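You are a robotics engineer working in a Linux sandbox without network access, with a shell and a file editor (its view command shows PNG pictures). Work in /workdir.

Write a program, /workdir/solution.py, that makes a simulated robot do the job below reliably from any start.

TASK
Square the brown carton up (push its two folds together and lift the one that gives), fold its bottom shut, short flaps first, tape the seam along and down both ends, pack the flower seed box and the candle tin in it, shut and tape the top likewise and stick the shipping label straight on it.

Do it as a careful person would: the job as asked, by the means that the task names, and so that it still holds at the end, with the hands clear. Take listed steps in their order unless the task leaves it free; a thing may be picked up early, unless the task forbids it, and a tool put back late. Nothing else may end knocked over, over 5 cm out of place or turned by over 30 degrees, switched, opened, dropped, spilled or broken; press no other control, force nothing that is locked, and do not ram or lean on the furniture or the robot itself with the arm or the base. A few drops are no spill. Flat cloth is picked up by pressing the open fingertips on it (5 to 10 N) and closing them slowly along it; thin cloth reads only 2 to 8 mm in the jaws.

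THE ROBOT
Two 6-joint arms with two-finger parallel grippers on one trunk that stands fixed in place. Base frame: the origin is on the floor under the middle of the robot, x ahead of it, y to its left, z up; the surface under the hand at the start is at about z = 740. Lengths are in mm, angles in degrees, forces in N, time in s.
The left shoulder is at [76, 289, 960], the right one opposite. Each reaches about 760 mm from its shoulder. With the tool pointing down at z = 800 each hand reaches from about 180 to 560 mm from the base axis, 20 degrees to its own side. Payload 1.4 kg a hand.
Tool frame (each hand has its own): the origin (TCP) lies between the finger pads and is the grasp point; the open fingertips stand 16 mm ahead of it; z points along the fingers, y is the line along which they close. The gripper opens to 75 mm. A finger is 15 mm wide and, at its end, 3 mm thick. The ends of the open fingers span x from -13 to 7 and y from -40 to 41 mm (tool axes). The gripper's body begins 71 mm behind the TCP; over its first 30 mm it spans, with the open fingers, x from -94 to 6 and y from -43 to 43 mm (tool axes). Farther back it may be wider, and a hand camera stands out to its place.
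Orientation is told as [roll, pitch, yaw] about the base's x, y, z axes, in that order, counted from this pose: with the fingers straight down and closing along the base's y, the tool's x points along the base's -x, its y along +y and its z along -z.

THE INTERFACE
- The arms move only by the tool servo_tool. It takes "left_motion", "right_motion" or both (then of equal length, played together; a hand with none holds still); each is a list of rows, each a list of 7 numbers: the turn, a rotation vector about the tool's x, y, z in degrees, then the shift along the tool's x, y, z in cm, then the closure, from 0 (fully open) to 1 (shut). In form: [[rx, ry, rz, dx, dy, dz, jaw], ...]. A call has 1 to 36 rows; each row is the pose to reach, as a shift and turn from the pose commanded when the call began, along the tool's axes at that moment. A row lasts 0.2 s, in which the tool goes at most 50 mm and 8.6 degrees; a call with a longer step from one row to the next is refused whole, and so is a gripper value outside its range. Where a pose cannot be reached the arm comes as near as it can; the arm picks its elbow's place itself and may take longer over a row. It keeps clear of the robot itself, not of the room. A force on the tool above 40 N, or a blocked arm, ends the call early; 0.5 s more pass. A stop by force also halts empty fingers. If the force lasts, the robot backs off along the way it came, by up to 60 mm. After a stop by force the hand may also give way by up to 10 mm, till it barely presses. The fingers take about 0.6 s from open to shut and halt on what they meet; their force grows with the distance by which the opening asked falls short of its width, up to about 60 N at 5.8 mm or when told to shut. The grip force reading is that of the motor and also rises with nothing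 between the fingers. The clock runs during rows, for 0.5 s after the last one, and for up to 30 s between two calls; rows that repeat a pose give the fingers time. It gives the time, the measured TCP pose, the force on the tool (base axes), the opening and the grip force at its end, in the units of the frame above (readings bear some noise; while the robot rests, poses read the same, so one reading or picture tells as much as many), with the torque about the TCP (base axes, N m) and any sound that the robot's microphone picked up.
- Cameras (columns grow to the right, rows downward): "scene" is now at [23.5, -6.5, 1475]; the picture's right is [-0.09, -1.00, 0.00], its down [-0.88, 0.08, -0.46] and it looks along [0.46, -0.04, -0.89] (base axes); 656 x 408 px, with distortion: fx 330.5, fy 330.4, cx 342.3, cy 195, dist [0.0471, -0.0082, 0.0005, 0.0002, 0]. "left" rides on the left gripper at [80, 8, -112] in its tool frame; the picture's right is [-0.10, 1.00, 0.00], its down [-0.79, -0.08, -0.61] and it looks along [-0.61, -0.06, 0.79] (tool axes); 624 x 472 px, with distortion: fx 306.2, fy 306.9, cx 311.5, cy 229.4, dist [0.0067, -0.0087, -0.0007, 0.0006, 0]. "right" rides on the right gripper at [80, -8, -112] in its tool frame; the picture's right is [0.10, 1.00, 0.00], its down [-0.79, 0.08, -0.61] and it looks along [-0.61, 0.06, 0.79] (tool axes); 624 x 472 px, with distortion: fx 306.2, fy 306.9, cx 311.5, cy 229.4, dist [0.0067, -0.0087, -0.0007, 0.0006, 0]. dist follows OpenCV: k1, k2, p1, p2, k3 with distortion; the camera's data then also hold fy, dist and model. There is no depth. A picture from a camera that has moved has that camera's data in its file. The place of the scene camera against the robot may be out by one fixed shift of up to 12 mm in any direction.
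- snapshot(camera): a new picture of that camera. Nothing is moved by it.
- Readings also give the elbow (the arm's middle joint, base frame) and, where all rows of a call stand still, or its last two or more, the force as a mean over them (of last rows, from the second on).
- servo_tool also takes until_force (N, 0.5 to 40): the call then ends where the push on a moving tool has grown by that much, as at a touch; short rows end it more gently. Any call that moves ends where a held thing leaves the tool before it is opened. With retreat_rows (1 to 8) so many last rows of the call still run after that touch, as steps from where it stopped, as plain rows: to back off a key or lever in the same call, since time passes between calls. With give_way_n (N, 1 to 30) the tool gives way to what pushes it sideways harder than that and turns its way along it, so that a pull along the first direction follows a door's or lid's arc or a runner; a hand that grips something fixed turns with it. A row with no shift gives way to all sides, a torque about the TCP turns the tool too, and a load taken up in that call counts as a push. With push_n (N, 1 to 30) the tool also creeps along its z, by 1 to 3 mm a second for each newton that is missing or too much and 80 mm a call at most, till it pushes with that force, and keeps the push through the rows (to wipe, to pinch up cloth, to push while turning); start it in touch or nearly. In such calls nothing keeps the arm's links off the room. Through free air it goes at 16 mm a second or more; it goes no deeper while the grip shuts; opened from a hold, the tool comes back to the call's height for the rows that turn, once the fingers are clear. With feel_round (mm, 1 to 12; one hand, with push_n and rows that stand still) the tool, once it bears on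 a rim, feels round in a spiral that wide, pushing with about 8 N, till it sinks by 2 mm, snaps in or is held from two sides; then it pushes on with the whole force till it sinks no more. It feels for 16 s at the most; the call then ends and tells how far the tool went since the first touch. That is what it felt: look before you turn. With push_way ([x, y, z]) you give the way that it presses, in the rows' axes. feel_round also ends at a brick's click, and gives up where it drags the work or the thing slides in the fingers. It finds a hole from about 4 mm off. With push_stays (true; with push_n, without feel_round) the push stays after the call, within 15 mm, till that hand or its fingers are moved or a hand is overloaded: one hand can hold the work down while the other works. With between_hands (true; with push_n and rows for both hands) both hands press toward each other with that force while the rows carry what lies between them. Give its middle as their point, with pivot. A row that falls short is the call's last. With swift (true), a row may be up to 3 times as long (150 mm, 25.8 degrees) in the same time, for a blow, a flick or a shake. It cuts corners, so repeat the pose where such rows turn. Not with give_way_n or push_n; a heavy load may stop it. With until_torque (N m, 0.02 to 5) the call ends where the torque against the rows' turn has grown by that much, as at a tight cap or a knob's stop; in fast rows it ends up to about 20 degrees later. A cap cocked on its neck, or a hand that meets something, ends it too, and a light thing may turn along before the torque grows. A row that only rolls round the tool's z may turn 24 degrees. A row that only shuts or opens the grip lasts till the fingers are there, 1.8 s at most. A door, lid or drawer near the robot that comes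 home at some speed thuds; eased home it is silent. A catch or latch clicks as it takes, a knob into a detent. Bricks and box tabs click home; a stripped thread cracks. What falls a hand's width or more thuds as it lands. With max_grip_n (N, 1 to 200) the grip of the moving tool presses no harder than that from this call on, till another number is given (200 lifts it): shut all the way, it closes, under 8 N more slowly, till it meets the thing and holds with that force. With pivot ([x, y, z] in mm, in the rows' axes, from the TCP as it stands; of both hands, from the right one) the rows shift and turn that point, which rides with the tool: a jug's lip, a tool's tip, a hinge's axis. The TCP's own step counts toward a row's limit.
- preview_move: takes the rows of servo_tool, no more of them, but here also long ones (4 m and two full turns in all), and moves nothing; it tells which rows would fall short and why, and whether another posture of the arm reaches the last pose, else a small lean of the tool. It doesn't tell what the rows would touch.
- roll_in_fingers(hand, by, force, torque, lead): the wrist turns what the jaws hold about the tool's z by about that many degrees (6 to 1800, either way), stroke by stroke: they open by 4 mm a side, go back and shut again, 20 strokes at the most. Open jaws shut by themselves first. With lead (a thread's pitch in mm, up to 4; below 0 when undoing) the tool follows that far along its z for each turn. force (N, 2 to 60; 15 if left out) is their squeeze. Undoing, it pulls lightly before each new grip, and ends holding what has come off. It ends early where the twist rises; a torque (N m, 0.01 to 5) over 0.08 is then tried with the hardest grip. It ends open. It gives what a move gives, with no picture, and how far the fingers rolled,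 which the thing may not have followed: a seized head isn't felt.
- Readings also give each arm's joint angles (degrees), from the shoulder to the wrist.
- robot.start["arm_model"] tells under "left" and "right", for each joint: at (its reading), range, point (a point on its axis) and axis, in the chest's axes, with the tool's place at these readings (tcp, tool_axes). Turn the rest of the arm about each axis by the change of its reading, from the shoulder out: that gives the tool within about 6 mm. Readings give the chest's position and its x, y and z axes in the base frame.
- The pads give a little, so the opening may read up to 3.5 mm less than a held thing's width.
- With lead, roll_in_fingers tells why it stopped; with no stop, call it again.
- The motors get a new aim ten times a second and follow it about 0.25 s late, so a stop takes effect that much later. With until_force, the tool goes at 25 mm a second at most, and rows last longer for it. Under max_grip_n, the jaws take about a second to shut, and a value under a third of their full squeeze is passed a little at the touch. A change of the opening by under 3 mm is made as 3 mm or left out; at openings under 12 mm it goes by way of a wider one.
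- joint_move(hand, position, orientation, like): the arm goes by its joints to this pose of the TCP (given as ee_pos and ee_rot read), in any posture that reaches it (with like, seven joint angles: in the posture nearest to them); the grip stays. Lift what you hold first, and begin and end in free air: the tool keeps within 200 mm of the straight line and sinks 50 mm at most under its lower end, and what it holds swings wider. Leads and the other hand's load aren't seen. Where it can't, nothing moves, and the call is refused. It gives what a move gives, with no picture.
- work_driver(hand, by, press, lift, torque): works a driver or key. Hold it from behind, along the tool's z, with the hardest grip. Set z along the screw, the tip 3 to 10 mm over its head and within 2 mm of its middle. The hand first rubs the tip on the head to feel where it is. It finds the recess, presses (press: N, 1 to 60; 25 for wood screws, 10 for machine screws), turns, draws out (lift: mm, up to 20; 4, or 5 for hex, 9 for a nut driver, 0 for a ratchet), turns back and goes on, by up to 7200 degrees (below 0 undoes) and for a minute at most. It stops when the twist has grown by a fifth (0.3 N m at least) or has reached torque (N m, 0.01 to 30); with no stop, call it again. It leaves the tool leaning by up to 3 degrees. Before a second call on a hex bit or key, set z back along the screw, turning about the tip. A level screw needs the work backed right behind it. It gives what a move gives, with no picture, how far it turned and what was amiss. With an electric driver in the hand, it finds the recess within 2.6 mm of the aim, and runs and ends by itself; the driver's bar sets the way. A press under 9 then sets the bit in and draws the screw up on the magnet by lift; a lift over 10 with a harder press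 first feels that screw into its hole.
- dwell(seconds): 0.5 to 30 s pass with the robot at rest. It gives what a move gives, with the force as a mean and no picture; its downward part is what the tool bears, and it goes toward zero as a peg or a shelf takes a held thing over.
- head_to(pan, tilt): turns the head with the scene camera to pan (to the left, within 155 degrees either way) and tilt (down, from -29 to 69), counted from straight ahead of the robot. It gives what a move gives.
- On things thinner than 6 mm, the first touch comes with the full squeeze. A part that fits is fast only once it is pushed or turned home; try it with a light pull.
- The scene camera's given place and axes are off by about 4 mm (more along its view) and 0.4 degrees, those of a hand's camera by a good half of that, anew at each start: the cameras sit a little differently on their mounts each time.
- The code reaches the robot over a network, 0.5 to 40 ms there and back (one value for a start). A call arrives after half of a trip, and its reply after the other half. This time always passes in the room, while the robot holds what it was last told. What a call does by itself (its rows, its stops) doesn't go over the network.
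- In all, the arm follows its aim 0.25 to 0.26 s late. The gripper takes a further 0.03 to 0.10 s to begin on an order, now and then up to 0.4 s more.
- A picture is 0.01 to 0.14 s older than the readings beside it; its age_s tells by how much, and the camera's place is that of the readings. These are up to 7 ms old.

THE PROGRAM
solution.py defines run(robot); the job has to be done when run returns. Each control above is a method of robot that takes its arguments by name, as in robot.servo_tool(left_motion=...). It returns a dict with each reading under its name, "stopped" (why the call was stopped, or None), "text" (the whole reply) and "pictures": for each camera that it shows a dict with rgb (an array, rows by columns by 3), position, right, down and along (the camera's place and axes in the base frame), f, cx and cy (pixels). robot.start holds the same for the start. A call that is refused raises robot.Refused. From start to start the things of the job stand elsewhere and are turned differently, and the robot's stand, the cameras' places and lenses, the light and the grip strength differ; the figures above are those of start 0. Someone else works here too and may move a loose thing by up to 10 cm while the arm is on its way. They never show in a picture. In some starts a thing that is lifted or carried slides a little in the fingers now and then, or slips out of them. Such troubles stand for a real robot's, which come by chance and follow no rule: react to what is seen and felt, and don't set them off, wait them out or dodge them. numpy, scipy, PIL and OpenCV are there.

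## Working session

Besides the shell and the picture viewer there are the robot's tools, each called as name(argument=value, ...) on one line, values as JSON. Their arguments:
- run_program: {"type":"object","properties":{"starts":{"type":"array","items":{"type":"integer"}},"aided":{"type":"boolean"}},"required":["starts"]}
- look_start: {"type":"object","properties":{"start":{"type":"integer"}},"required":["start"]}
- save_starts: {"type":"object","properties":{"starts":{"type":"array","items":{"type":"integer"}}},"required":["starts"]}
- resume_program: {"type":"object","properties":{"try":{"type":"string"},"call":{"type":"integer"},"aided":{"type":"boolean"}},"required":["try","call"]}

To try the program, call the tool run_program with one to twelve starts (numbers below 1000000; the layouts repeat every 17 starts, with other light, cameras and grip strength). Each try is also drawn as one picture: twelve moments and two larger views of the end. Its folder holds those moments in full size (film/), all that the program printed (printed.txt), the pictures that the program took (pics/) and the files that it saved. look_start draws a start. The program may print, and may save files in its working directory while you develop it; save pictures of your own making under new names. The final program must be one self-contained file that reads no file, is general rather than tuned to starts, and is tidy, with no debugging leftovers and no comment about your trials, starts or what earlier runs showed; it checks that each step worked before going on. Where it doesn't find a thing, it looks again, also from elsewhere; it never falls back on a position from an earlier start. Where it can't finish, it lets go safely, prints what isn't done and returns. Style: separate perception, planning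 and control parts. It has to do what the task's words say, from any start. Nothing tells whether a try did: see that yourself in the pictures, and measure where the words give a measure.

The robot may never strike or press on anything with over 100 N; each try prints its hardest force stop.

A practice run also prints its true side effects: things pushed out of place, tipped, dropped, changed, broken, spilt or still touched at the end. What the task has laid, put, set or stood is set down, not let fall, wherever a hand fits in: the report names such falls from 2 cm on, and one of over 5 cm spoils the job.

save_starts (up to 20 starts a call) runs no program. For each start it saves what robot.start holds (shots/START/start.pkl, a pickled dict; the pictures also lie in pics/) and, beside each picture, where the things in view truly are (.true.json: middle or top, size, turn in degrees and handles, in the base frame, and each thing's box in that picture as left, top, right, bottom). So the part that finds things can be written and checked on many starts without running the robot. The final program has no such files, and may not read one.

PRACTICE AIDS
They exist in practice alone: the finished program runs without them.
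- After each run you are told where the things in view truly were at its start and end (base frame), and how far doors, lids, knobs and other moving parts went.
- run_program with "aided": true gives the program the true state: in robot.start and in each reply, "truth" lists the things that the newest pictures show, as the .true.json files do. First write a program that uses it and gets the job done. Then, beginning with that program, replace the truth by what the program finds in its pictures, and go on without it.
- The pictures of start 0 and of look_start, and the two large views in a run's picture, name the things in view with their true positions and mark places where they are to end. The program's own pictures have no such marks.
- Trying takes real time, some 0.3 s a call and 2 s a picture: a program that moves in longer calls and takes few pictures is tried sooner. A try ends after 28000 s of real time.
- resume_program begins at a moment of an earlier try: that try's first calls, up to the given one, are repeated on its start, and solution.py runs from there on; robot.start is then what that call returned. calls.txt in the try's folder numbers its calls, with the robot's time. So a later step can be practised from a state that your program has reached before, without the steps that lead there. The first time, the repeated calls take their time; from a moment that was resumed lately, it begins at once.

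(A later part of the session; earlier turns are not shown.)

```bash
cd /workdir/dev; cat per.py plan.py
```

```text
def flat_outline():
    """Edge points of the flat carton in its own frame: upper layer, lower layer, direction, outward."""
    left, right, long_v, short_v = -108.5, 258.5, 127.0, 124.0
    sides = [((left + 3, -short_v, 7.5), (36, -short_v, 11)), ((46, -long_v, 12.5), (right - 3, -long_v, 12.5)),
             ((right, 4 - long_v, 12.5), (right, -56, 12.5)), ((right + 4, -45, 12), (right + 4, 45, 12)),
             ((right, 56, 12.5), (right, long_v - 4, 12.5)), ((right - 3, long_v, 12.5), (46, long_v, 12.5)),
             ((36, short_v, 11), (left + 3, short_v, 7.5)), ((left, long_v - 4, 7), (left, 56, 7)),
             ((left - 3.5, 45, 7), (left - 3.5, -45, 7)), ((left, -56, 7), (left, 4 - long_v, 7))]
    upper, along = [], []
    for a, b in sides:
        n = round(math.dist(a, b) / 10)
        upper += list(np.linspace(a, b, n))
        along += [unit(np.subtract(b, a))] * n
    upper, along = np.array(upper), np.array(along)
    lower = upper.copy()
    lower[:, 2] = 5 * np.clip((upper[:, 0] - 110) / 150, 0, 1)
    ends = np.abs(along[:, 0]) > 0.9
    lower[ends, 1] = np.sign(upper[ends, 1]) * np.where(upper[ends, 0] < 110, long_v, short_v)
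    return upper, lower, along, np.cross(along, [0, 0, 1])


FLAT = flat_outline()


def flat_edges(view, camera, carton, reach):
    upper, _, along, outward = FLAT
    R = carton[:3, :3]
    p, n = view.normals(apply(carton, upper), along @ R.T, outward @ R.T, camera)
    found, ok = view.card_edges(p, n, reach)
    return found[ok], n[ok], ok


def flat_misfit(view, camera, carton, edges):
    found, n, ok = edges
    return np.maximum(*[((view.project(apply(carton, layer[ok]), camera) - found) * n).sum(1) for layer in FLAT[:2]])


def find_flat_carton(view):
    """Frame of the flat carton (middle of its lower long wall, x toward the fold that lifts), or None."""
    cell = 4.0
    xs, ys = np.arange(100, 850, cell), np.arange(-800, 400, cell)
    grid = np.stack(np.broadcast_arrays(xs[:, None], ys[None], TABLE + 9), -1)
    warm = np.nan_to_num(view.read(view.warm, grid))
    brown = ((warm > 0.04) & (warm < 0.25)).astype(np.float32) - (warm < -0.05)
    k = np.arange(-64, 65) * cell
    best = (-1, None)
    for yaw in range(-180, 0, 3):
        local = np.stack(np.broadcast_arrays(k[:, None], k[None], 0), -1) @ rz(yaw)
        edge = np.maximum(np.abs(local[..., 0]) - 185, np.abs(local[..., 1]) - 126)
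        inner, rim = edge < 0, (edge >= 0) & (edge < 16)
        score = cv2.filter2D(brown, -1, (0.7 * inner / inner.sum() - 0.3 * rim / rim.sum()).astype(np.float32),
                             borderType=cv2.BORDER_CONSTANT)
        i, j = np.unravel_index(score.argmax(), score.shape)
        if score[i, j] > best[0]:
            best = (score[i, j], flat_pose(xs[i], ys[j], yaw) @ shift(-75, 0, 0))
    if best[0] < 0.7:
        return None
    x = vec(*best[1][:2, 3], yaw_of(best[1]))
    for reach in (6, 3):
        edges = flat_edges(view, view.T, flat_pose(*x), reach)
        x = least_squares(lambda y: flat_misfit(view, view.T, flat_pose(*y), edges), x, loss='cauchy').x
    return flat_pose(*x)


class Calibration:
    """Joint offsets, camera mounts and the scene camera's place, from pictures of the flat carton."""
    JOINT, MOUNT, SCENE = [2.5] * 6, [2.3, 2.3, 4.5, 0.25, 0.25, 0.25], [8, 8, 10, 0.4, 0.4, 0.4]
    SPREAD = np.array(JOINT + MOUNT + JOINT + MOUNT + SCENE + [30, 30, 5])

    def __init__(self, models):
        self.models = models
        self.x = np.zeros(len(self.SPREAD))

    def offset(self, hand, x=None):
        return (self.x if x is None else x)[12 * HANDS.index(hand):][:6]

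    def camera(self, view, x=None):
        x = self.x if x is None else x
        if view.name == 'scene':
            return nudge(view.told, x[24:30])
        part = x[12 * HANDS.index(view.name):][:12]
        model = self.models[view.name]
        return nudge(model.fk(model.ik(view.tool) + part[:6]) @ inv(view.tool) @ view.told, part[6:])

    def fit(self, views, carton):
        """Returns the carton's frame and the median misfit in pixels of each picture."""
        seen = vec(*carton[:2, 3], yaw_of(carton))
        edges = [self.own_edges(v, carton) for v in views]

        def misfits(x):
            frame = flat_pose(*(seen + x[30:]))
            return [flat_misfit(v, self.camera(v, x), frame, e) for v, e in zip(views, edges)]

        def residual(y, scale):
            r = np.concatenate(misfits(y * self.SPREAD))
            return np.r_[np.sign(r) * scale * np.sqrt(np.log1p((r / scale) ** 2)) / 2.5, y]

        for scale in (6.0, 2.0, 1.5):
            self.x = least_squares(residual, self.x / self.SPREAD, args=(scale,), max_nfev=12).x * self.SPREAD
            carton = flat_pose(*(seen + self.x[30:]))
            edges = [flat_edges(v, self.camera(v), carton, 2 + scale * 1.5) for v in views]
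        return carton, [np.median(np.abs(r)) if len(r) > 15 else 9.0 for r in misfits(self.x)]

    def own_edges(self, view, carton):
        """The carton's outline in one picture, found with that camera's place left free."""
        camera, six = self.camera(view), np.zeros(6)
        for reach in (8, 4) if view.name == 'scene' else (50, 30, 15, 8, 5):
            edges = flat_edges(view, nudge(camera, six), carton, reach)
            six = least_squares(lambda y: np.r_[flat_misfit(view, nudge(camera, y), carton, edges), y / [20, 20, 20, 4, 4, 4]],
                                six, loss='cauchy', f_scale=reach / 8, max_nfev=10).x
        return edges
def hand_shape(gap):
    """Balls (x, y, z, radius) in the tool frame that cover the hand."""
    balls = []
    for z, back, thick in ((15, -3, 3), (0, -20, 7), (-18, -40, 13), (-35, -60, 19), (-55, -80, 26), (-72, -90, 28)):
        for side in (-1, 1):
            balls += [(x, side * (gap / 2 + thick / 2), z, 1) for x in np.linspace(back, 6, 2 - back // 35)[1:-1]]
            balls += [(x, side * (gap / 2 + t), z, 1) for x in (back, 6) for t in (0, thick)]
    balls += [(x, y, z, 2) for x in (-92, -44, 4) for y in (-41, 0, 41) for z in (-74, -92)]
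    balls += [(-44, 0, z, 33) for z in (-110, -140)]
    balls += [(x, 0, -115, 10) for x in (5, 25, 45, 65)] + [(88, y, -116, 17) for y in (-6, 6)]
    return np.array(balls, float)


def arm_shape(model, q, balls):
    """Balls in the base frame that cover an arm and what its tool carries, for joint angles (..., 6)."""
    T, joints = model.chain(q)
    tool = np.einsum('...ij,nj->...ni', T[..., :3, :3], balls[:, :3]) + T[..., None, :3, 3]
    weights, radii = [], []
    for link, shares, radius in ((0, (0.4, 0.7, 1), 55), (1, (0.25, 0.5, 0.75, 1), 45), (2, (0.5, 1), 42)):
        for s in shares:
            weights.append(np.eye(4)[link] * (1 - s) + np.eye(4)[link + 1] * s)
            radii.append(radius)
    return np.concatenate([tool, np.array(weights) @ joints], -2), np.r_[balls[:, 3], radii]


class Block:
    """A box-shaped obstacle between two corners given in its frame."""

    def __init__(self, frame, low, high):
        self.back = inv(frame @ shift(*(vec(*low) + vec(*high)) / 2))
        self.half = np.abs(vec(*high) - vec(*low)) / 2

    def distance(self, points):
        d = np.abs(apply(self.back, points)) - self.half
        return np.linalg.norm(np.maximum(d, 0), axis=-1) + np.minimum(d.max(-1), 0)


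class Balls:
    """An obstacle made of balls."""

    def __init__(self, centres, radii):
        self.centres, self.radii = centres, radii

    def distance(self, points):
        square = (points ** 2).sum(-1)[..., None] - 2 * points @ self.centres.T + (self.centres ** 2).sum(-1)
        return (np.sqrt(np.maximum(square, 0)) - self.radii).min(-1)


def coarse_arm(model, q, gap, carried=()):
    """An arm as an obstacle for the other one."""
    half = gap / 2
    balls = [(x, side * (half + y), z, r) for x, y, z, r in ((-3, 2, 4, 14), (-15, 5, -25, 25), (-55, 8, -62, 36), (-15, 8, -65, 32))
             for side in (-1, 1)]
    balls += [(-44, 0, -105, 45), (-44, 0, -140, 36), (20, 0, -115, 14), (50, 0, -115, 14), (88, 0, -116, 25), *carried]
    return Balls(*arm_shape(model, q, np.array(balls, float)))


def clearance(model, q, balls, obstacles):
    """Least distance of the arm from the obstacles, for joint angles (..., 6)."""
    centres, radii = arm_shape(model, q, balls)
    return np.min([(o.distance(centres) - radii).min(-1) for o in obstacles], 0)


def find_route(arm, q0, q1, balls, obstacles, margin=25.0):
    """Joint angles of a free way from q0 to q1 and by how much it misses the margin; a cross-entropy search."""
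    model = arm.model
    ends = np.minimum(clearance(model, np.array([q0, q1]), balls, obstacles) - 1, margin)
    places = model.fk(np.array([q0, q1]))[:, :3, 3]
    knots = vec(0, 0.12, 0.37, 0.63, 0.88, 1)
    spread = np.array([np.interp(np.linspace(0, 1, 33), knots, w) for w in np.eye(6)]).T
    straight = q0 + knots[:, None] * (q1 - q0)
    low, high = model.lo + arm.offset + 4, model.hi + arm.offset - 4

    def judge(ways):
        q = spread @ ways
        away = np.linalg.norm(model.fk(q)[..., None, :3, 3] - places, axis=-1)
        need = np.minimum((ends + 0.25 * away).min(-1), margin)
        short = np.maximum(need - clearance(model, q, balls, obstacles), 0)
        return short.max(-1), np.sqrt((np.diff(ways, axis=-2) ** 2).sum((-1, -2))) + 4 * short.sum(-1) + 10 * short.max(-1)

    best, (miss, cost) = straight, judge(straight)
    random = np.random.default_rng(0)
    for width in (12, 25, 40):
        mean, sigma = straight[1:-1], np.full((4, 6), float(width))
        for _ in range(12):
            if miss < 1 and (_ == 0 or _ > 6):
                break
            noise = 0.7 * random.normal(size=(40, 4, 6)) + 0.7 * random.normal(size=(40, 1, 6))
            ways = np.repeat(straight[None], 40, 0)
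            ways[:, 1:-1] = np.clip(mean + sigma * noise, low, high)
            ways[0] = best
            misses, costs = judge(ways)
            order = np.argsort(costs)[:7]
            best, miss, cost = ways[order[0]], misses[order[0]], costs[order[0]]
            mean, sigma = ways[order, 1:-1].mean(0), 0.5 * sigma + 0.5 * ways[order, 1:-1].std(0)
    return best, miss


def rows_along(model, way, step=40.0, turn=7.0):
    """Tool poses, one a row, along a way given by joint angles."""
    fine = np.concatenate([np.linspace(a, b, 20, endpoint=False) for a, b in zip(way, way[1:])] + [way[-1:]])
    T = model.fk(fine)
    turned = np.degrees(np.linalg.norm(np.diff(T[:, :3, :3], axis=0), axis=(1, 2)) / math.sqrt(2))
    effort = np.maximum(np.linalg.norm(np.diff(T[:, :3, 3], axis=0), axis=1) / step, turned / turn)
    effort = np.r_[0, np.cumsum(np.maximum(effort, np.abs(np.diff(fine, axis=0)).max(1) / (1.3 * turn)) + 1e-6)]
    marks = np.linspace(0, effort[-1], math.ceil(effort[-1]) + 1)[1:]
    return list(model.fk(np.column_stack([np.interp(marks, effort, column) for column in fine.T])))
```

```bash
cd /workdir/dev; cat ctl.py dbg.py b.sh dry.py base.py show.py
```

```text
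HANDS = ('left', 'right')
OPENING = 75.0


def line(A, B, step=40.0, turn=7.0, rows=0):
    """Poses from A (left out) to B, one for each row."""
    n = max(1, rows, math.ceil(np.linalg.norm(B[:3, 3] - A[:3, 3]) / step),
            math.ceil(np.linalg.norm(logr(A[:3, :3].T @ B[:3, :3])) / turn))
    return [blend(A, B, (i + 1) / n) for i in range(n)]


class Arm:
    """State of one arm: what was commanded, what is read, and the calibration between them."""
    FRICTION = vec(0.2, 0.6, 0.6, 0.35, 0.35, 0.4)
    STIFFNESS = np.radians(vec(80, 80, 80, 10, 10, 10))

    def __init__(self, name, start):
        self.name = name
        self.model = ArmModel(start['arm_model'][name], np.array(start['chest position']))
        self.offset = np.zeros(6)
        self.trim = np.zeros(6)
        self.lead = np.zeros(6)
        self.push = np.zeros(3)
        self.point = vec(0, 0, 14)
        self.load = np.zeros(4)
        self.update(start)
        self.command = self.reading
        self.goal = self.pose
        self.gap = self.width

    def update(self, reply):
        def get(key):
            return np.array(reply[f'{self.name}_{key}'], float)
        self.reading = pose(get('ee_pos'), from_rpy(get('ee_rot')))
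        self.force, self.torque = get('force'), get('wrist_torque')
        self.width, self.grip = float(get('grip_width')), float(get('grip_force'))

    def forget(self):
        self.command, self.goal, self.lead, self.push = self.reading, self.pose, np.zeros(6), np.zeros(3)

    def learn(self):
        """Takes what the joints lack of their goals into the trim."""
        error = self.model.ik(self.goal) - self.q
        self.trim = np.clip(self.trim + 0.8 * error, -2.5, 2.5)
        self.lead = np.clip(self.lead + 1.5 * error, -self.FRICTION, self.FRICTION)

    def needed_push(self, most):
        """The push that would bring the tool's point to its goal against a steady resistance."""
        J = self.model.jacobian(self.q, self.point)
        compliance = J.T @ (J / self.STIFFNESS[:, None]) / (1000 * math.radians(1))
        force = self.push + 0.8 * np.linalg.solve(compliance, self.lag)
        return force * min(1.0, most / np.linalg.norm(force))

    @property
    def lag(self):
        return apply(self.goal, self.point) - apply(self.pose, self.point)

    @property
    def q(self):
        return self.model.ik(self.reading) + self.offset

    @property
    def pose(self):
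        return self.model.fk(self.q)

    def room(self, poses):
        """Degrees left to the nearest joint limit at these true poses."""
        return self.model.margin(self.model.ik(np.array(poses)) - self.offset)

    def commands(self, path, push):
        """What to command so that the tool truly follows the path, against its friction and a growing push."""
        before = self.model.ik(self.goal)
        out = []
        for q, force in zip(self.model.ik(np.array(path)), np.linspace(self.push, push, len(path) + 1)[1:]):
            self.lead = np.clip(self.lead + 3 * (q - before), -self.FRICTION, self.FRICTION)
            before = q
            torques = self.model.torques(q, force, self.point) + self.model.torques(q, (0, 0, self.load[3]), self.load[:3])
            out.append(q - self.offset + self.lead + self.trim + torques / self.STIFFNESS)
        self.goal, self.push = path[-1], np.array(push, float)
        return list(self.model.fk(np.clip(out, self.model.lo + 1, self.model.hi - 1)))


class Rig:
    """Moves both arms along paths of true poses."""

    def __init__(self, robot):
        self.robot = robot
        self.arm = {h: Arm(h, robot.start) for h in HANDS}
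        self.left, self.right = self.arm['left'], self.arm['right']
        self.reply = robot.start
        self.sounds = []

    def take(self, reply):
        self.reply = reply
        self.sounds += str(reply.get('heard') or '').replace(',', ' ').split()
        for arm in self.arm.values():
            arm.update(reply)

    def send(self, commands, gaps, **options):
        """Plays commanded poses; returns why it stopped, or None."""
        n = len(next(iter(commands.values())))
        before = {h: self.arm[h].command for h in commands}
        rows = []
        for i in range(n):
            parts = max(len(line(before[h], c[i], 49, 8.4)) for h, c in commands.items())
            for k in range(parts):
                rows.append({h: (blend(before[h], c[i], (k + 1) / parts), gaps[h][i]) for h, c in commands.items()})
            before = {h: c[i] for h, c in commands.items()}
        for i in range(0, len(rows), 36):
            motions = {}
            for h in commands:
                arm = self.arm[h]
                back = inv(arm.command)
                motions[h + '_motion'] = []
                for row in rows[i:i + 36]:
                    arm.command, arm.gap = row[h]
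                    D = back @ arm.command
                    closure = min(1.0, max(0.0, 1 - arm.gap / OPENING))
                    motions[h + '_motion'].append([float(x) for x in (*logr(D[:3, :3]), *D[:3, 3] / 10, closure)])
            verdict = self.robot.preview_move(**motions)['text']
            if 'heard' in verdict: print('HEARD IN PREVIEW', verdict)
            self.take(self.robot.servo_tool(**motions, **options))
            if 'fall short' in verdict:
                print('SHORT', verdict[:200])
                self.short = True
            if self.reply['stopped']:
                print('STOP', self.reply['stopped'])
                for h in commands:
                    arm = self.arm[h]
                    arm.forget()
                return self.reply['stopped']
        return None

    def resync(self, hand):
        arm = self.arm[hand]
        arm.forget()
        self.take(self.robot.joint_move(hand=hand, position=arm.command[:3, 3].tolist(), orientation=to_rpy(arm.command[:3, :3]).tolist()))

    def play(self, paths, gaps=None, push=None, **options):
        """Follows one true pose a row with each hand."""
        n = max(len(p) for p in paths.values())
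        commands, opening = {}, {}
        for h, path in paths.items():
            arm = self.arm[h]
            path = list(path) + [path[-1]] * (n - len(path))
            if arm.room(path).min() < 1:
                print('UNREACHABLE', h, arm.model.ik(path[int(arm.room(path).argmin())]) - arm.offset)
            commands[h] = arm.commands(path, (push or {}).get(h, arm.push))
            opening[h] = np.broadcast_to((gaps or {}).get(h, arm.gap), n)
        return self.send(commands, opening, **options)

    def move(self, step=40.0, turn=7.0, gaps=None, options=None, push=None, rows=0, **goals):
        """Straight lines through the given poses."""
        paths = {}
        for h, stops in goals.items():
            before, paths[h] = self.arm[h].goal, []
            for T in stops if isinstance(stops, list) else [stops]:
                paths[h] += line(before, T, step, turn, rows)
                before = T
        return self.play(paths, gaps, push, **(options or {}))

    def settle(self, *hands, within=1.5, tries=3):
        """Trims the commands till the hands are at their goals; for free air and for things that give."""
        for _ in range(tries):
            off = [h for h in hands if np.linalg.norm(self.arm[h].pose[:3, 3] - self.arm[h].goal[:3, 3]) > within]
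            if not off:
                break
            for h in off:
                self.arm[h].learn()
            self.play({h: [self.arm[h].goal] for h in off})

    def insist(self, *hands, most=12.0, within=4.0, tries=3):
        """Pushes harder till the hands are at their goals; tells whether they are."""
        for left in range(tries, -1, -1):
            if max(np.linalg.norm(self.arm[h].lag) for h in hands) < within:
                return True
            if left:
                self.play({h: [self.arm[h].goal] * 2 for h in hands}, push={h: self.arm[h].needed_push(most) for h in hands})
        return False

    def jaws(self, options=None, rows=4, **gaps):
        return self.send({h: [self.arm[h].command] * rows for h in gaps},
                         {h: [g] * rows for h, g in gaps.items()}, **(options or {}))
import pickle, os
np.set_printoptions(precision=1, suppress=True, linewidth=200)
OFF0 = dict(left=vec(-0.45, 0.3, 0.7, -0.95, -2.0, -2.05), right=vec(-2.1, 0.15, 0.3, 1.0, -2.0, 4.25))


OFFS = {0: OFF0, 15: dict(left=vec(-1.3, 0.3, 0.2, 0.2, -1.7, -1.7), right=vec(-2, 0.8, 0, -0.7, -3.7, 0.1))}


def tip(frame, p, z, x):
    R = aim(z, x)
    return frame @ pose(np.asarray(p, float) - R @ vec(1.5, 0, 15), R)


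def sc(a):
    return math.sin(math.radians(a)), math.cos(math.radians(a))


def P(x, y, z, r=0, p=0, w=0):
    return pose([x, y, z], from_rpy([r, p, w]))


def rep(g, *hands, tag=''):
    for h in hands or HANDS:
        a = g.arm[h]
        T = a.pose
        print(f"{tag} t={g.reply['time_s']:.0f}", h[0], T[:3, 3], 'err', T[:3, 3] - a.goal[:3, 3], logr(T[:3, :3] @ a.goal[:3, :3].T), 'F', a.force, 'w', a.width)


SHOW = {'brown carton'}


def brief(truth):
    out = []
    for t in truth or []:
        n = t['name']
        if 'now' in t:
            w = n.split()[2:]
            k = ''.join(x[0] for x in w[:2]).upper().replace('W', 'w')
            if k == 'Bw': k, t = 'Lw', dict(now=180 - t['now'])
            if k == 'Rw': k = 'Lw'
            if abs(t['now']) > 1.5 and not any(o.startswith(k + '=') for o in out): out.append(k + f"={t['now']:.0f}")
        elif n in SHOW:
            out.append(f"{n.split()[-1]} {[int(x) for x in t['centre']]} y{t.get('yaw'):.0f} t{t.get('tilt')};" + ''.join(f" in{[int(x) for x in u['centre']]}" for u in truth if u['name'].endswith('inside') and 'centre' in u) + f"")
    return ' '.join(sorted(out))


def snap(g, cam='scene', tag=''):
    r = g.robot.snapshot(camera=cam)
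    if r.get('heard'): print('HEARD IN SNAP', r['heard'])
    if 'truth' in r and cam == 'scene':
        print('  [' + tag + ']', brief(r['truth']))
    return r


STATES = []


def look(h, target, d, az, el, roll=0):
    s, c = sc(el); sa, ca = sc(az)
    along = -vec(c * ca, c * sa, s)
    right = vec(sa, -ca, 0)
    Rc = np.column_stack([right, np.cross(along, right), along]) @ rz(roll)
    m = 1 if h == 'right' else -1
    Uu, _, Vt = np.linalg.svd(np.column_stack([unit([0.1 * m, 1, 0]), unit([-0.79, 0.08 * m, -0.61]), unit([-0.61, 0.06 * m, 0.79])]))
    return pose(np.asarray(target) - d * along, Rc) @ inv(pose([80, -8 * m, -112], Uu @ Vt))


def joints(g, h, T):
    a = g.arm[h]
    q0, q1 = a.model.ik(a.goal), a.model.ik(T)
    return list(a.model.fk(np.linspace(q0, q1, int(np.abs(q1 - q0).max() / 5) + 2)[1:]))


def devrig(robot, lay=0):
    start = robot.start
    if 'arm_model' not in start:
        start['arm_model'] = MODEL
    g = Rig(robot)
    for h in HANDS:
        g.arm[h].model = ArmModel(MODEL[h], vec(0.1, 0, 960.1))
        g.arm[h].offset = OFFS[lay][h]
        g.arm[h].goal = g.arm[h].pose
    if start['time_s'] > 0.5:
        STATES.extend(s for s in pickle.load(open(RESUME + '/states.pkl', 'rb')) if s[0] <= start['time_s'] + 0.01)
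        for h, d in STATES[-1][1].items(): g.arm[h].__dict__.update(d)
    send = g.send
    def logged(*a, **k):
        r = send(*a, **k)
        for key, v in g.reply.items():
            if not key.startswith(('left', 'right', 'chest', 'head', 'time', 'text', 'truth', 'pictures', 'stop', 'heard')): print('<', key, v, end='> ')
        STATES.append((g.reply['time_s'], {h: {k: np.copy(getattr(a, k)) if k != 'gap' else a.gap for k in ('command', 'goal', 'gap', 'lead', 'push', 'trim', 'load', 'point', 'reading', 'force')} for h, a in g.arm.items()}))
        pickle.dump(STATES, open('states.pkl', 'wb'))
        return r
    g.send = logged
    return g


X, Y, Z = np.eye(3)


def truth(g):
    r = g.robot.snapshot(camera='scene')['truth']
    c = [t for t in r if t['name'] == 'brown carton']
    w = [t['now'] if 'back' not in t['name'] else 180 - t['now'] for t in r if t['name'].endswith('wall')]
    return r, (c[0] if c else None), (w[0] if w else None)


def tips(g, tag, F=np.eye(4), hands=HANDS, shot=True):
    print(tag, *[f"{h[0]} {apply(inv(F) @ g.arm[h].pose, vec(1.5, 0, 15)).round()} F{(g.arm[h].force @ F[:3,:3]).round()}" for h in hands], end='' if shot else '\n')
    if shot: snap(g)


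I4 = np.eye(4)
ROOM = [Block(I4, (150, -1000, 600), (1000, 1000, 825)), Block(pose((640, 0, 740), ry(28)), (0, -1000, 0), (300, 1000, 320)), Block(I4, (-150, -1000, 0), (135, 1000, 935)), Block(I4, (-100, -80, 900), (60, 80, 1550))]
CARRIED = dict(left=[], right=[])


def goto(g, h, T, *more, gap=None, step=40, turn=7):
    a, o = g.arm[h], g.arm['left' if h == 'right' else 'right']
    gap = a.gap if gap is None else gap
    balls = np.vstack([hand_shape(max(gap, a.gap))] + CARRIED[h])
    way, miss = find_route(a, a.model.ik(a.goal), a.model.ik(T), balls, [*ROOM[:2], *more, coarse_arm(o.model, o.model.ik(o.goal), o.gap, CARRIED[o.name])])
    if miss > 3: print('ROUTE MISS', h, round(miss), T[:3, 3])
    g.play({h: rows_along(a.model, way, step, turn)}, gaps={h: gap})
#!/bin/bash
# b.sh exp.py [resume-run-folder]
cd /workdir/dev; (cat kin.py model.py cam.py per.py plan.py ctl.py dbg.py "$1"; echo "RESUME = '/workdir/runs/$2'") > ../solution.py; python3 -m py_compile ../solution.py
"""dry.py lib.py 'code': kinematic dry run, prints joint margins"""
import sys
for f in ('kin','model','cam','per','plan','ctl','dbg'): exec(open(f'/workdir/dev/{f}.py').read())
exec(open('/workdir/dev/' + sys.argv[1]).read())
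class Fake:
    def __init__(s):
        s.T = dict(left=P(320, 200, 960), right=P(300, -300, 960)); s.start = s.reply(); s.start.update({'arm_model': MODEL, 'chest position': [0.1, 0, 960.1]})
    def reply(s):
        d = dict(time_s=0, stopped=None, text='')
        for h, T in s.T.items(): d.update({h + '_ee_pos': T[:3, 3], h + '_ee_rot': to_rpy(T[:3, :3]), h + '_force': np.zeros(3), h + '_wrist_torque': np.zeros(3), h + '_grip_width': 5, h + '_grip_force': 0})
        return d
    def servo_tool(s, **k):
        for h in HANDS:
            if h + '_motion' in k:
                r = np.array(k[h + '_motion'][-1]); s.T[h] = s.T[h] @ pose(r[3:6] * 10, rotv(r[:3]))
        return s.reply()
    def __getattr__(s, n): return lambda **k: s.reply()
g = Rig(Fake())
WORST = {}
play = g.play
def logged(paths, *a, **k):
    for h, p in paths.items():
        q = g.arm[h].model.ik(np.array(p)); m = g.arm[h].model.margin(q)
        if m.min() < WORST.get(h, (99,))[0]: WORST[h] = (m.min(), q[m.argmin()].round(), np.array(p)[m.argmin()][:3, 3].round())
    return play(paths, *a, **k)
g.play = logged
g.settle = lambda *a, **k: None
real_print = print
def print(*a, **k): pass
def snap(*a, **k): pass
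def tips(*a, **k): pass
def show(tag=''):
    real_print(tag, *[f'{h[0]} {w[0]:.0f} q{w[1]} at{w[2]}' for h, w in WORST.items()]); WORST.clear()
exec(sys.argv[2])
import pickle, json, glob, sys, os
for f in ('kin','model','cam','per'): exec(open(f'/workdir/dev/{f}.py').read())
np.set_printoptions(precision=2,suppress=True,linewidth=170)
M={h:ArmModel(MODEL[h],vec(0.1,0,960.1)) for h in ('left','right')}
def loadpic(f):
    d=json.load(open(f[:-4]+'.json')); d['rgb']=cv2.imread(f)[:,:,::-1]; return d
def sheet(ims,cols,out,sc=1):
    ims=[cv2.resize(i,None,fx=sc,fy=sc,interpolation=cv2.INTER_AREA if sc<1 else cv2.INTER_CUBIC) for i in ims]
    h = max(i.shape[0] for i in ims); w = max(i.shape[1] for i in ims)
    ims = [cv2.copyMakeBorder(i, 0, h - i.shape[0], 0, w - i.shape[1], 0) for i in ims]
    while len(ims) % cols: ims.append(np.zeros_like(ims[0]))
    cv2.imwrite(out, np.vstack([np.hstack(ims[i:i + cols]) for i in range(0, len(ims), cols)])[:,:,::-1])
def plot(series,title='',w=400,h=280,line=False,equal=False):
    im=np.full((h,w,3),255,np.uint8)
    X=np.concatenate([np.ravel(s[0]) for s in series]);Y=np.concatenate([np.ravel(s[1]) for s in series])
    x0,x1,y0,y1=X.min(),X.max()+1e-9,Y.min(),Y.max()+1e-9
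    if equal:
        k=max((x1-x0)/(w-50),(y1-y0)/(h-40)); x1=x0+k*(w-50); y1=y0+k*(h-40)
    f=lambda x,y:(int(40+(x-x0)/(x1-x0)*(w-50)),int(h-20-(y-y0)/(y1-y0)*(h-40)))
    cv2.line(im,f(x0,0),f(x1,0),(200,200,200));cv2.line(im,f(0,y0),f(0,y1),(200,200,200))
    cols=[(220,0,0),(0,150,0),(0,0,220),(200,120,0),(150,0,150),(0,150,150),(0,0,0)]
    for i,(x,y) in enumerate(series):
        p=[f(a,b) for a,b in zip(x,y)]
        for a in p: cv2.circle(im,a,2,cols[i%7],-1)
        if line: cv2.polylines(im,[np.array(p)],False,cols[i%7])
    for t,p in ((f'{y1:.3g}',(0,22)),(f'{y0:.3g}',(0,h-22)),(f'{x0:.3g}',(35,h-5)),(f'{x1:.3g}',(w-45,h-5)),(title,(w//3,12))): cv2.putText(im,t,p,0,.4,(0,0,0))
    return im
def topdown(v,z=745,x=(100,900),y=(-850,500),k=2.0,grid=True):
    Y,X=np.meshgrid(np.arange(y[1],y[0],-k),np.arange(x[1],x[0],-k))
    p=v.project(np.stack([X,Y,0*X+z],-1)).astype(np.float32)
    im=cv2.remap(v.rgb,p[...,0],p[...,1],cv2.INTER_CUBIC)
    if grid:
        for a in range(int(np.ceil(x[0]/100))*100,int(x[1]),100):
            for b in range(int(np.ceil(y[0]/100))*100,int(y[1]),100): cv2.circle(im,(int((y[1]-b)/k),int((x[1]-a)/k)),1,(255,0,0) if b==0 or a==400 else (255,255,255),-1)
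    return im
#!/usr/bin/env python3
"""show.py out cols scale files... ; hand pictures are turned upright; file:x0,y0,x1,y1 crops"""
import sys, cv2, numpy as np, os
out, cols, sc = sys.argv[1], int(sys.argv[2]), float(sys.argv[3])
ims = []
for f in sys.argv[4:]:
    crop = None
    if ':' in f:
        f, c = f.split(':'); crop = list(map(int, c.split(',')))
    im = cv2.imread(f)
    if ('_left' in f or '_right' in f) and not os.environ.get('RAW'): im = im[::-1, ::-1].copy()
    if crop: im = im[crop[1]:crop[3], crop[0]:crop[2]]
    im = cv2.resize(im, None, fx=sc, fy=sc, interpolation=cv2.INTER_CUBIC if sc > 1 else cv2.INTER_AREA)
    cv2.putText(im, os.path.basename(f)[:-4], (3, 14), 0, 0.5, (0, 255, 255), 1)
    ims.append(im)
h = max(i.shape[0] for i in ims); w = max(i.shape[1] for i in ims)
ims = [cv2.copyMakeBorder(i, 0, h - i.shape[0], 0, w - i.shape[1], 0) for i in ims]
while len(ims) % cols: ims.append(np.zeros_like(ims[0]))
cv2.imwrite(out, np.vstack([np.hstack(ims[i:i + cols]) for i in range(0, len(ims), cols)]))
```

```bash
cd /workdir/dev; cat lib1.py; for i in 28 29 30; do echo "#### exp$i"; cat exp$i.py; done
```

```text
def drag(g, C0, C1):
    def at(C, z): return dict(left=tip(np.eye(4), apply(C, (-50, 0, z)), (0.3, -0.3, -1), -X), right=tip(np.eye(4), apply(C, (200, 0, z)), (0.3, 0.1, -1), -X))
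    a, b = at(C0, 100), at(C0, 20)
    g.move(left=[a['left'], b['left']], right=[a['right'], b['right']], gaps=dict(left=0, right=0)); g.settle(*HANDS)
    g.move(**at(C0, 8), rows=4, push=dict(left=-4 * Z, right=-4 * Z)); tips(g, 'on', C0)
    way = [at(blend(C0, C1, s), 8) for s in np.linspace(0, 1, 12)[1:]]
    g.play({h: [w[h] for w in way] for h in HANDS}); tips(g, 'there', C1)
    g.move(**at(C1, 8), rows=2, push=dict(left=0 * Z, right=0 * Z))
    g.move(**at(C1, 60)); tips(g, 'off', C1)
def square(g, C):
    U = C[:3, 0]
    def L(u, z, t=45): s, c = sc(t); return tip(C, (u, 0, z), (s, 0, -c), (0, -1, 0))
    def R(u, z, t=45): s, c = sc(t); return tip(C, (u, 0, z), rz(-15) @ (-s, 0, -c), rz(-5) @ (0, -1, 0))
    def arc(a, r=150, out=4, t=45): s, c = sc(a); return R(110 + r * c + out * s, 3.5 + r * s - out * c, t)
    g.move(left=[L(-125, 60), L(-120, 10)], right=[R(275, 60), R(272, 12)], gaps=dict(left=0, right=7)); g.settle(*HANDS)
    g.move(left=L(-120, 1), right=R(272, -1), step=3, push=dict(left=-1 * Z, right=-1 * Z))
    g.move(left=L(-113, 1), right=R(264, -1), rows=6, push=dict(left=6 * U - 2 * Z, right=-6 * U - 2 * Z))
    g.move(left=L(-113, 1), right=R(264, 10), rows=4, push=dict(left=15 * U - 3 * Z, right=-15 * U))
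    for a, H in ((12, 12), (25, 6), (45, 3)):
        g.move(left=L(-113, 1), right=arc(a, 150, 5), step=10, push=dict(left=H * U - 4 * Z, right=-H * U))
    g.move(left=L(-113, 1), right=[arc(70, 146, 5), arc(90, 143, 6)], step=12, push=dict(left=-4 * Z, right=0 * U)); tips(g, '90', C)
    g.move(right=arc(95, 141, 6), rows=3, push=dict(right=-4 * Z)); tips(g, '95', C)
    g.move(left=L(-113, 2), push=dict(left=0 * Z)); g.move(left=L(-150, 3), step=8); g.move(left=L(-260, 150))
    for a in (110, 125, 137):
        g.move(right=arc(a, 143, 5, 45 - (a - 90) * 0.3), step=8, push=dict(right=-4 * Z if a < 120 else -3 * Z)); tips(g, str(a), C, ['right'])
    g.robot.dwell(seconds=15)
    g.move(right=[arc(a, 143, 5, 35) for a in (130, 115, 100, 90)], step=10, push=dict(right=-1 * Z))
    g.move(right=[arc(80, 170, 5, 35), R(200, 200)], step=10, push=dict(right=0 * Z)); tips(g, 'free', C, [])

def stand_up(g, K, hinge, pivot, to, p0=25, p1=85):
    """K: frame on the table under the middle of the lying carton; hinge, pivot: (x, z) in it. to: frame under the middle when standing."""
    R0_ = aim(X, -Y)
    def at(F, s, depth=52, lift=0):
        B = F @ pose((pivot, 0, 0), ry(90 * s))
        H = apply(B, (hinge[0] - pivot, 0, hinge[1]))
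        R = F[:3, :3] @ ry(p0 + (p1 - p0) * s)
        return pose(H - depth * R @ X + lift * Z, R @ R0_)
    def flat(depth, lift=0): return K @ pose((hinge[0] - depth, 0, hinge[1] + lift), ry(p0) @ R0_)
    g.play(dict(right=joints(g, 'right', flat(100, 80))), gaps=dict(right=45))
    g.move(right=flat(100, 6)); g.settle('right'); snap(g, 'right')
    g.move(right=[flat(55, 6), at(K, 0)], step=15); snap(g, 'right')
    g.jaws(right=0, rows=7, options=dict(max_grip_n=15)); tips(g, 'pinched', K, ['right']); print(g.right.width, g.right.grip); snap(g, 'right')
    end = to @ shift(-pivot - hinge[1] / 2, 0, 0)
    for s0 in (0, 0.25, 0.5, 0.75):
        g.play(dict(right=[at(blend(K, end, s), s) for s in np.linspace(s0, s0 + 0.25, 6)[1:]])); tips(g, 'roll', K, ['right'])
def standing(g):
    """Frame on the table under the middle, x along the seam."""
    r, c, a = truth(g)
    K = flat_pose(*c['centre'][:2], c['yaw'])
    inside = [t for t in r if t['name'] == 'brown carton inside'] or None
    w = [t['centre'] for t in r if t['name'].endswith('back wall')]
    K = K @ shift(0, 76.5, 0) if not w else flat_pose(*((np.array(w[0]) + c['centre'])[:2] / 2), c['yaw'])
    return K
def fold_at(K, h, half, top, a, x=-8, off=4):
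    s, c = sc(a)
    side = 1 if h == 'left' else -1
    r = np.interp(a, (35, 75), (60 if half < 100 else 54, 48))
    gap = np.interp(a, (68, 85), (26 if half < 100 else 32, 10))
    p = vec(x, side * (half - r * s + off * c - np.interp(a, (90, 150), (0, 3))), top + r * c + off * s)
    R = rx(-side * np.interp(a, (0, 80, 110, 150), (12, 28, 25, 3))) @ ry(70 if half > 100 else 58) @ aim(X, -Z)
    return K @ pose(p - R @ vec(1.5, side * gap / 2, 15.5), R), gap
def fold(g, K, half, top, end, force):
    def at(h, a): return fold_at(K, h, half, top, a)[0]
    A = {h: shift(0, 0, 35) @ at(h, -15) for h in HANDS}
    for h in HANDS[::-1]: goto(g, h, A[h], Block(K, (-80 if half > 100 else -115, -half - 5, 0), (80 if half > 100 else 115, half + 5, top + 78)), gap=fold_at(K, h, half, top, 0)[1])
    g.settle(*HANDS, tries=1)
    g.move(**{h: at(h, -12) for h in HANDS}); g.settle(*HANDS)
    marks = [a for a in (-12, 0, 10, 20, 35, 50, 65, 90, 115, 140) if a < end - 8] + [end]
    for a0, a1 in zip(marks, marks[1:]):
        angles = np.linspace(a0, a1, int((a1 - a0) / 5) + 1)[1:]
        gap = [fold_at(K, 'left', half, top, a)[1] for a in angles]
        push = {h: K[:3, :3] @ (vec(0, -side, -0.3) * force if a1 == 10 else rx(side * (a1 - a0)) @ K[:3, :3].T @ g.arm[h].push) for h, side in zip(HANDS, (1, -1))}
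        g.play({h: [at(h, a) for a in angles] for h in HANDS}, gaps=dict(left=gap, right=gap), push=push)
        if a1 > 0:
            ok = g.insist(*HANDS, most=force + 4)
            if half < 100 or a1 > 130: print(a1, ok, *[f"{h[0]} {g.arm[h].lag.round()} P{g.arm[h].push.round()}" for h in HANDS], end=''); snap(g)
    g.robot.dwell(seconds=20 if half > 100 else 6); tips(g, 'held', K, [])
    g.play({h: [at(h, a) for a in np.linspace(end, max(end / 2, 70), 9)[1:]] for h in HANDS}, push=dict(left=0 * Z, right=0 * Z))
    g.move(**A, step=20); tips(g, 'up', K, [])
def turn(g, K, to, half, top):
    """Takes the near flap from above and turns the carton on the table."""
    def at(F, up): return F @ pose((-half, -0.5 * up, top + 56 + up), rx(28) @ ry(90) @ aim(X, -Y))
    goto(g, 'right', at(K, 50), Block(K, (-80, -115, 0), (80, 115, top + 78)), gap=35); g.settle('right')
    g.move(right=at(K, 0), step=15); g.jaws(right=0, rows=5, options=dict(max_grip_n=15))
    g.play(dict(right=[at(blend(K, to, s), 0) for s in np.linspace(0, 1, 17)[1:]])); print(g.right.q, g.right.width)
    g.jaws(right=25); g.move(right=at(to, 42), step=20); tips(g, 'turned', hands=[])
s_, c_ = sc(35)
GRIP = pose([-52, -16.5, 22], aim((s_, 0, -c_), (-1, 0, 0)))
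ROLLER = vec(141, -51, 28)
GUN = np.array([(x, -16.5, 29, 18) for x in (-140, -115, -90)] + [(39 + 30 * sc(a)[0], 8 + 30 * sc(a)[1], 29, 34) for a in range(0, 360, 60)] + [(105, -30, 29, 32), (141, -51, 15, 16), (141, -51, 43, 16)], float)
GUN[:, :3] = apply(inv(GRIP), GUN[:, :3])
def gun(K, x, z, beta, y=0):
    R = ry(beta) @ rx(90)
    return K @ pose(vec(x, y, z) - R @ ROLLER, R) @ GRIP
def straddle(K, x, z, az=-35, pitch=45, y=0):
    return tip(K, (x, y, z), rz(az) @ ry(pitch) @ X, -Z)
def carton_block(K, top=255): return Block(K, (-115, -80, 0), (115, 80, top))
def take_gun(g, G, *blocks):
    T = G @ GRIP
    goto(g, 'right', shift(0, 0, 80) @ T, *blocks, gap=45); g.settle('right')
    g.move(right=T, step=15); g.settle('right')
    g.jaws(right=0, rows=6, options=dict(max_grip_n=200)); print('gun', g.right.width, g.right.grip)
    g.right.load = np.r_[apply(inv(GRIP), (20, -5, 28)), 4.3]; g.right.point = apply(inv(GRIP), ROLLER)
    g.move(right=shift(0, 0, 110) @ T, step=15)
    CARRIED['right'] = list(GUN)
def roller(g, K, tag):
    print(tag, 'roller', apply(inv(K) @ g.right.pose, g.right.point).round(), 'F', g.right.force.round(), 'left', apply(inv(K) @ g.left.pose, (1.5, 0, 15)).round(), g.left.force.round(), end=''); snap(g)
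def hold(g, K, top, x):
    goto(g, 'left', straddle(K, x, top + 70), carton_block(K, top + 50), gap=75); g.settle('left')
    g.move(left=straddle(K, x, top + 2), step=8, push=dict(left=-13 * Z)); roller(g, K, 'held')
class Roll:
    def __init__(s, g, K): s.g, s.K, s.side, s.n0 = g, K, 0.0, len(g.sounds)
    def at(s): return apply(inv(s.K) @ s.g.right.pose, s.g.right.point)
    def go(s, x, z, beta, push=(0, 0, 0), y=0, rows=2, step=10, tag=''):
        n = len(s.g.sounds)
        s.g.move(right=gun(s.K, x, z, beta, y + s.side), step=step, turn=4, rows=rows, push=dict(right=s.K[:3, :3] @ np.array(push, float)))
        p = s.at(); s.side = np.clip(s.side + 0.7 * (y - p[1]), -25, 25)
        print(tag, *p.round().astype(int), f's{s.side:.0f}', ''.join(w[0].upper() for w in s.g.sounds[n:]), end=' |')
def tape(g, K, top, far=76, near=45):
    goto(g, 'right', gun(K, 150, top + 10, 62), carton_block(K, top + 50), step=25, turn=5); g.settle('right')
    hold(g, K, top, -20)
    g.move(right=gun(K, 142, top - 50, far), step=15); g.settle('right')
    tape2(g, K, top, far, near)
def tape2(g, K, top, far=76, near=45):
    r = Roll(g, K)
    r.go(122, top - 52, far, rows=3); r.go(125, top - 52, far, (-4.5, 0, 0), rows=4)
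    for z in (42, 32, 22, 12): r.go(125, top - z, far, (-4.5, 0, 0))
    dx = r.at()[0] - 122.5; print('dx', dx)
    r.go(dx + 127, top - 10, far, rows=4); r.go(dx + 127, top + 16, far - 2); r.go(dx + 102, top + 16, 72); r.go(dx + 102, top + 9, 72); print()
    r.go(dx + 102, top + 9, 72, (0, 0, -5), rows=4)
    for x in (91, 80, 68, 56): r.go(dx + x, top + 9, 72, (-1, 0, -5))
    g.move(left=straddle(K, -30, top + 8), rows=4, push=dict(left=0 * Z))
    g.move(left=[straddle(K, -50, top + 50), straddle(K, -20, top + 80, y=150)], step=20); print()
    for x in np.arange(44, -60, -12): r.go(dx + x, top + 9, np.interp(x, (-56, 56), (50, 72)), (-1, 0, -5))
    goto(g, 'left', straddle(K, 40, top + 40, -60, 40), carton_block(K, top), gap=75); g.settle('left')
    g.move(left=straddle(K, 40, top + 2, -60, 40), step=8, push=dict(left=-12 * Z)); print()
    for x in (-64, -76, -88, -100): r.go(dx + x, top + 9, near + 3, (-1, 0, -5))
    r.go(dx - 102, top + 16, near, rows=4); r.go(dx - 133, top + 16, near); r.go(dx - 133, top - 14, near); r.go(dx - 120, top - 14, near); print()
    r.go(dx - 123, top - 14, near, (5, 0, 0), rows=4)
    for z in (24, 34, 44, 54, 60): r.go(dx - 123, top - z, near, (5, 0, 0))
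    n = len(g.sounds)
    for b in (4, 8, 12, 16, 20):
        r.go(dx - 123, top - 60, near + b, (5, 0, 0), tag=b)
        if 'snap' in g.sounds[n:]: break
    r.go(dx - 140, top - 55, near + b, rows=4); g.move(right=gun(K, dx - 160, top + 40, near + b), step=20); print()
    g.move(left=straddle(K, 40, top + 8, -60, 40), rows=4, push=dict(left=0 * Z)); g.move(left=straddle(K, 20, top + 70, -60, 40, y=100), step=20)
def put_gun(g, G, *blocks):
    T = G @ GRIP
    goto(g, 'right', shift(0, 0, 70) @ T, *blocks, step=25, turn=5); g.move(right=shift(0, 0, 15) @ T, step=15); g.settle('right')
    g.move(right=shift(0, 0, -1) @ T, step=4)
    g.right.load = np.zeros(4); g.right.point = vec(0, 0, 14); g.move(right=T, rows=2); g.jaws(right=45, rows=5); CARRIED['right'] = []
    g.move(right=shift(0, 0, 80) @ T, step=20)
def tumble(g, K, force=4):
    def at(x, z, phi, out=0):
        d = {}
        for h, side in zip(HANDS, (1, -1)):
            R = ry(np.interp(phi, (35, 80), (42, 82))) @ rz(-side * 42) @ aim(X, -Z)
            d[h] = K @ pose(vec(x, side * (78.3 + out), z) - R @ vec(1.5, side * 37.5, 15.5), R)
        return d
    for h in HANDS[::-1]: goto(g, h, at(-88, 195, 55, 15)[h], carton_block(K, 180), gap=75)
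    g.move(**at(-88, 115, 35, 10), step=15); g.settle(*HANDS); tips(g, 'ready', K)
    N = K[:3, 1]
    g.move(**at(-88, 115, 35, -2), rows=3); g.move(**at(-88, 115, 35), rows=4, push=dict(left=-force * N, right=force * N)); tips(g, 'squeezed', K)
    for x, z, phi in ((-88, 140, 38), (-88, 180, 48), (-88, 220, 62), (-80, 245, 75), (-20, 235, 80), (25, 210, 80), (25, 197, 80)):
        g.move(**at(x, z, phi), step=8, turn=3); tips(g, (x, z), K)
    g.move(**at(25, 198, 80, 3), rows=4, push=dict(left=0 * N, right=0 * N)); g.move(**at(25, 205, 80, 15), step=10); g.move(**at(15, 260, 70, 30), step=20); tips(g, 'off', K)
def right_up(g, K, to):
    """K: under the axis of the squeeze's end; open end toward the robot."""
    pivot, tall = 89, 223.0
    def at(s, F, depth=50, lift=0):
        B = F @ pose((pivot, 0, 0), ry(90 * s))
        H = apply(B, (-104, 0, tall + 1.75))
        R = F[:3, :3] @ ry(22 + 63 * s)
        return pose(H - depth * R @ X + lift * Z, R @ aim(X, -Y))
    def flat(depth, lift=0): return K @ pose((pivot - 104 - depth, 0, tall + 1.75 + lift), ry(22) @ aim(X, -Y))
    goto(g, 'right', flat(95, 50), Block(K, (-92, -80, 0), (92, 80, 228)), gap=45)
    g.move(right=flat(92, 8)); g.settle('right')
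    g.move(right=[flat(55, 8), at(0, K)], step=15)
    g.jaws(right=0, rows=6, options=dict(max_grip_n=15)); tips(g, 'pinched', K, ['right']); print(g.right.width)
    end = to @ shift(-pivot - tall / 2 - 1.75, 0, 0)
    def frame(s):
        mid = blend(K @ shift(pivot, 0, 0), to @ shift(-tall / 2 - 1.75, 0, 0), s)
        return mid @ shift(-pivot, 0, 0)
    for s0 in (0, 0.25, 0.5, 0.75):
        g.play(dict(right=[at(s, frame(s)) for s in np.linspace(s0, s0 + 0.25, 7)[1:]])); tips(g, 'roll', K, ['right'])
    T = inv(to) @ g.right.goal
    g.play(dict(right=[to @ pose((0, 0, 0), rz(a)) @ T for a in np.linspace(0, -90, 17)[1:]])); tips(g, 'yawed', K, ['right']); print(g.right.width)
    g.jaws(right=25); g.move(right=shift(0, 0, 50) @ g.right.goal, step=20); tips(g, 'off', K, [])
def inside(K, u, v, z, a, b): return K @ pose((u, v, z), rx(b) @ ry(-a) @ aim(-Z, -X))
def pick(g, F, a, z, gap, force, *blocks):
    T = inside(F, 0, 0, z, a, 0)
    goto(g, 'left', shift(0, 0, 70) @ T, *blocks, gap=gap); g.settle('left')
    g.move(left=T, step=15); g.settle('left', tries=1)
    g.jaws(left=0, rows=6, options=dict(max_grip_n=force)); print('picked', g.left.width, g.left.grip)
    g.move(left=shift(0, 0, 80) @ T, step=15); print(g.left.lag, g.left.force)
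def put_in(g, K, way, width):
    goto(g, 'left', inside(K, *way[0]), carton_block(K, 180)); g.settle('left')
    for w in way[1:]:
        g.move(left=inside(K, *w), step=10, turn=3); print(w, g.left.lag, g.left.force, end=''); snap(g)
    snap(g, 'left')
    g.jaws(left=width + 7); g.move(left=[inside(K, *w) for w in way[-2::-1]], step=12, turn=3); snap(g, 'left'); snap(g)
#### exp28
def run(robot):
    g = devrig(robot, 15); SHOW.update(('flower seed box', 'candle tin'))
    K = flat_pose(415, -134, -89)
    to = flat_pose(385, -70, -90)
    def at(F, up): return F @ pose((111.5, 0, 104 + 54 + up), ry(88) @ aim(X, -Y))
    goto(g, 'right', at(K, 50), carton_block(K, 180), gap=35); g.settle('right'); g.move(right=at(K, 0), step=15); g.jaws(right=0, rows=5, options=dict(max_grip_n=15))
    g.move(right=at(to, 1), step=10); g.jaws(right=25); g.move(right=at(to, 50), step=20); K = to; snap(g)
    goto(g, 'right', P(260, -480, 1000, 0, -5, -40), carton_block(K, 180))
    pick(g, flat_pose(374, 279, -20), 10, 33, 70, 10, carton_block(K, 180))
    put_in(g, K, [(25, 20, 240, 24, 18), (25, 20, 170, 20, 16), (24, 20, 110, 12, 16), (22, 24, 75, 10, 17), (22, 38, 43, 10, 20)], 42)
    pick(g, flat_pose(447, 159, -25), 20, 35, 75, 15, carton_block(K, 180))
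    put_in(g, K, [(35, 0, 240, 30, 12), (35, 0, 170, 28, 6), (38, 0, 110, 24, 2), (38, -6, 85, 22, 0), (36, -16, 43, 20, -2)], 55)
#### exp29
def run(robot):
    g = devrig(robot, 15); SHOW.clear(); SHOW.add('shipping label')
    K = flat_pose(419, -128.5, 0); top = 179
    F = flat_pose(537, 191, -10, 815) @ shift(-57, 0, 0)
    def at(F, x, z, p=27): return F @ pose((x, 0, z), ry(p) @ aim(X, Y))
    def lab(tag, cam='left'):
        r = g.robot.snapshot(camera=cam); print(tag, g.left.lag.round(), g.left.force.round(), g.left.width, [(t['centre'], t['yaw'], t['tilt']) for t in r['truth'] if t['name'] == 'shipping label'], g.sounds)
    goto(g, 'right', look('right', apply(K, (0, 30, top)), 330, -110, 35), carton_block(K, 180), gap=75)
    goto(g, 'left', at(F, -35, 30, 34), carton_block(K, 180), gap=26); g.move(left=at(F, -24, 6, 30)); g.settle('left'); lab('before')
    g.move(left=at(F, 0, 4), step=8); lab('around')
    g.jaws(left=0, rows=6, options=dict(max_grip_n=15)); lab('pinched')
    for x, z in ((-5, 10), (-15, 20), (-30, 40), (-45, 70), (-50, 130)):
        g.move(left=at(F, x, z, 30), step=6); lab((x, z))
    snap(g)
    L = K @ shift(-57, 32, top)
    goto(g, 'left', at(L, 0, 80, 30), carton_block(K, 200), step=20, turn=4); g.settle('left'); lab('over'); lab('', 'right')
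    for z in (55, 40, 25, 12, 7):
        g.move(left=at(L, 0, z, 30), step=6); lab(z, 'right')
    lab('down')
#### exp30
def run(robot):
    g = devrig(robot, 15); SHOW.clear(); SHOW.add('shipping label')
    top = 179
    def at(F, x, z, p=30): return F @ pose((x, 0, z), ry(p) @ aim(X, Y))
    def lab(tag, cam='scene'):
        r = g.robot.snapshot(camera=cam); print(tag, g.left.lag.round(), g.left.force.round(), g.right.lag.round(), g.right.force.round(), g.left.width, [(t['centre'], t['yaw'], t['tilt']) for t in r['truth'] if t['name'] == 'shipping label'], g.sounds)
    K = flat_pose(419, -128.5, 0); L = K @ shift(-57, 32, top); M = flat_pose(415, -92, 0, 919)
    def dab(x, z): return tip(M, (x, 0, z), rz(70) @ ry(62) @ X, -Z)
    g.move(left=at(L, 0, 17))
    goto(g, 'right', dab(35, 40), carton_block(K, 185), gap=0); g.settle('right')
    g.move(right=dab(35, 0), step=10); g.move(right=dab(35, 0), rows=3, push=dict(right=-5 * Z)); lab('pressed')
    g.jaws(left=14); lab('open', 'left')
    for x, z in ((-10, 16), (-20, 15), (-35, 18), (-45, 60)):
        g.move(left=at(L, x, z), step=5); lab((x, z), 'left')
    goto(g, 'left', look('left', apply(M, (0, 0, 0)), 260, 110, 40), carton_block(K, 200), gap=75); lab('look', 'left')
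    for x in (10, -10, -30, -48, 50):
        g.move(right=g.right.goal, rows=2, push=dict(right=0 * Z)); g.move(right=[shift(0, 0, 22) @ g.right.goal, dab(x, 22), dab(x, 0)], step=12)
        g.move(right=dab(x, 0), rows=3, push=dict(right=-5 * Z)); lab(x, 'left')
    g.move(right=dab(50, 60), push=dict(right=0 * Z)); lab('end', 'left')
```

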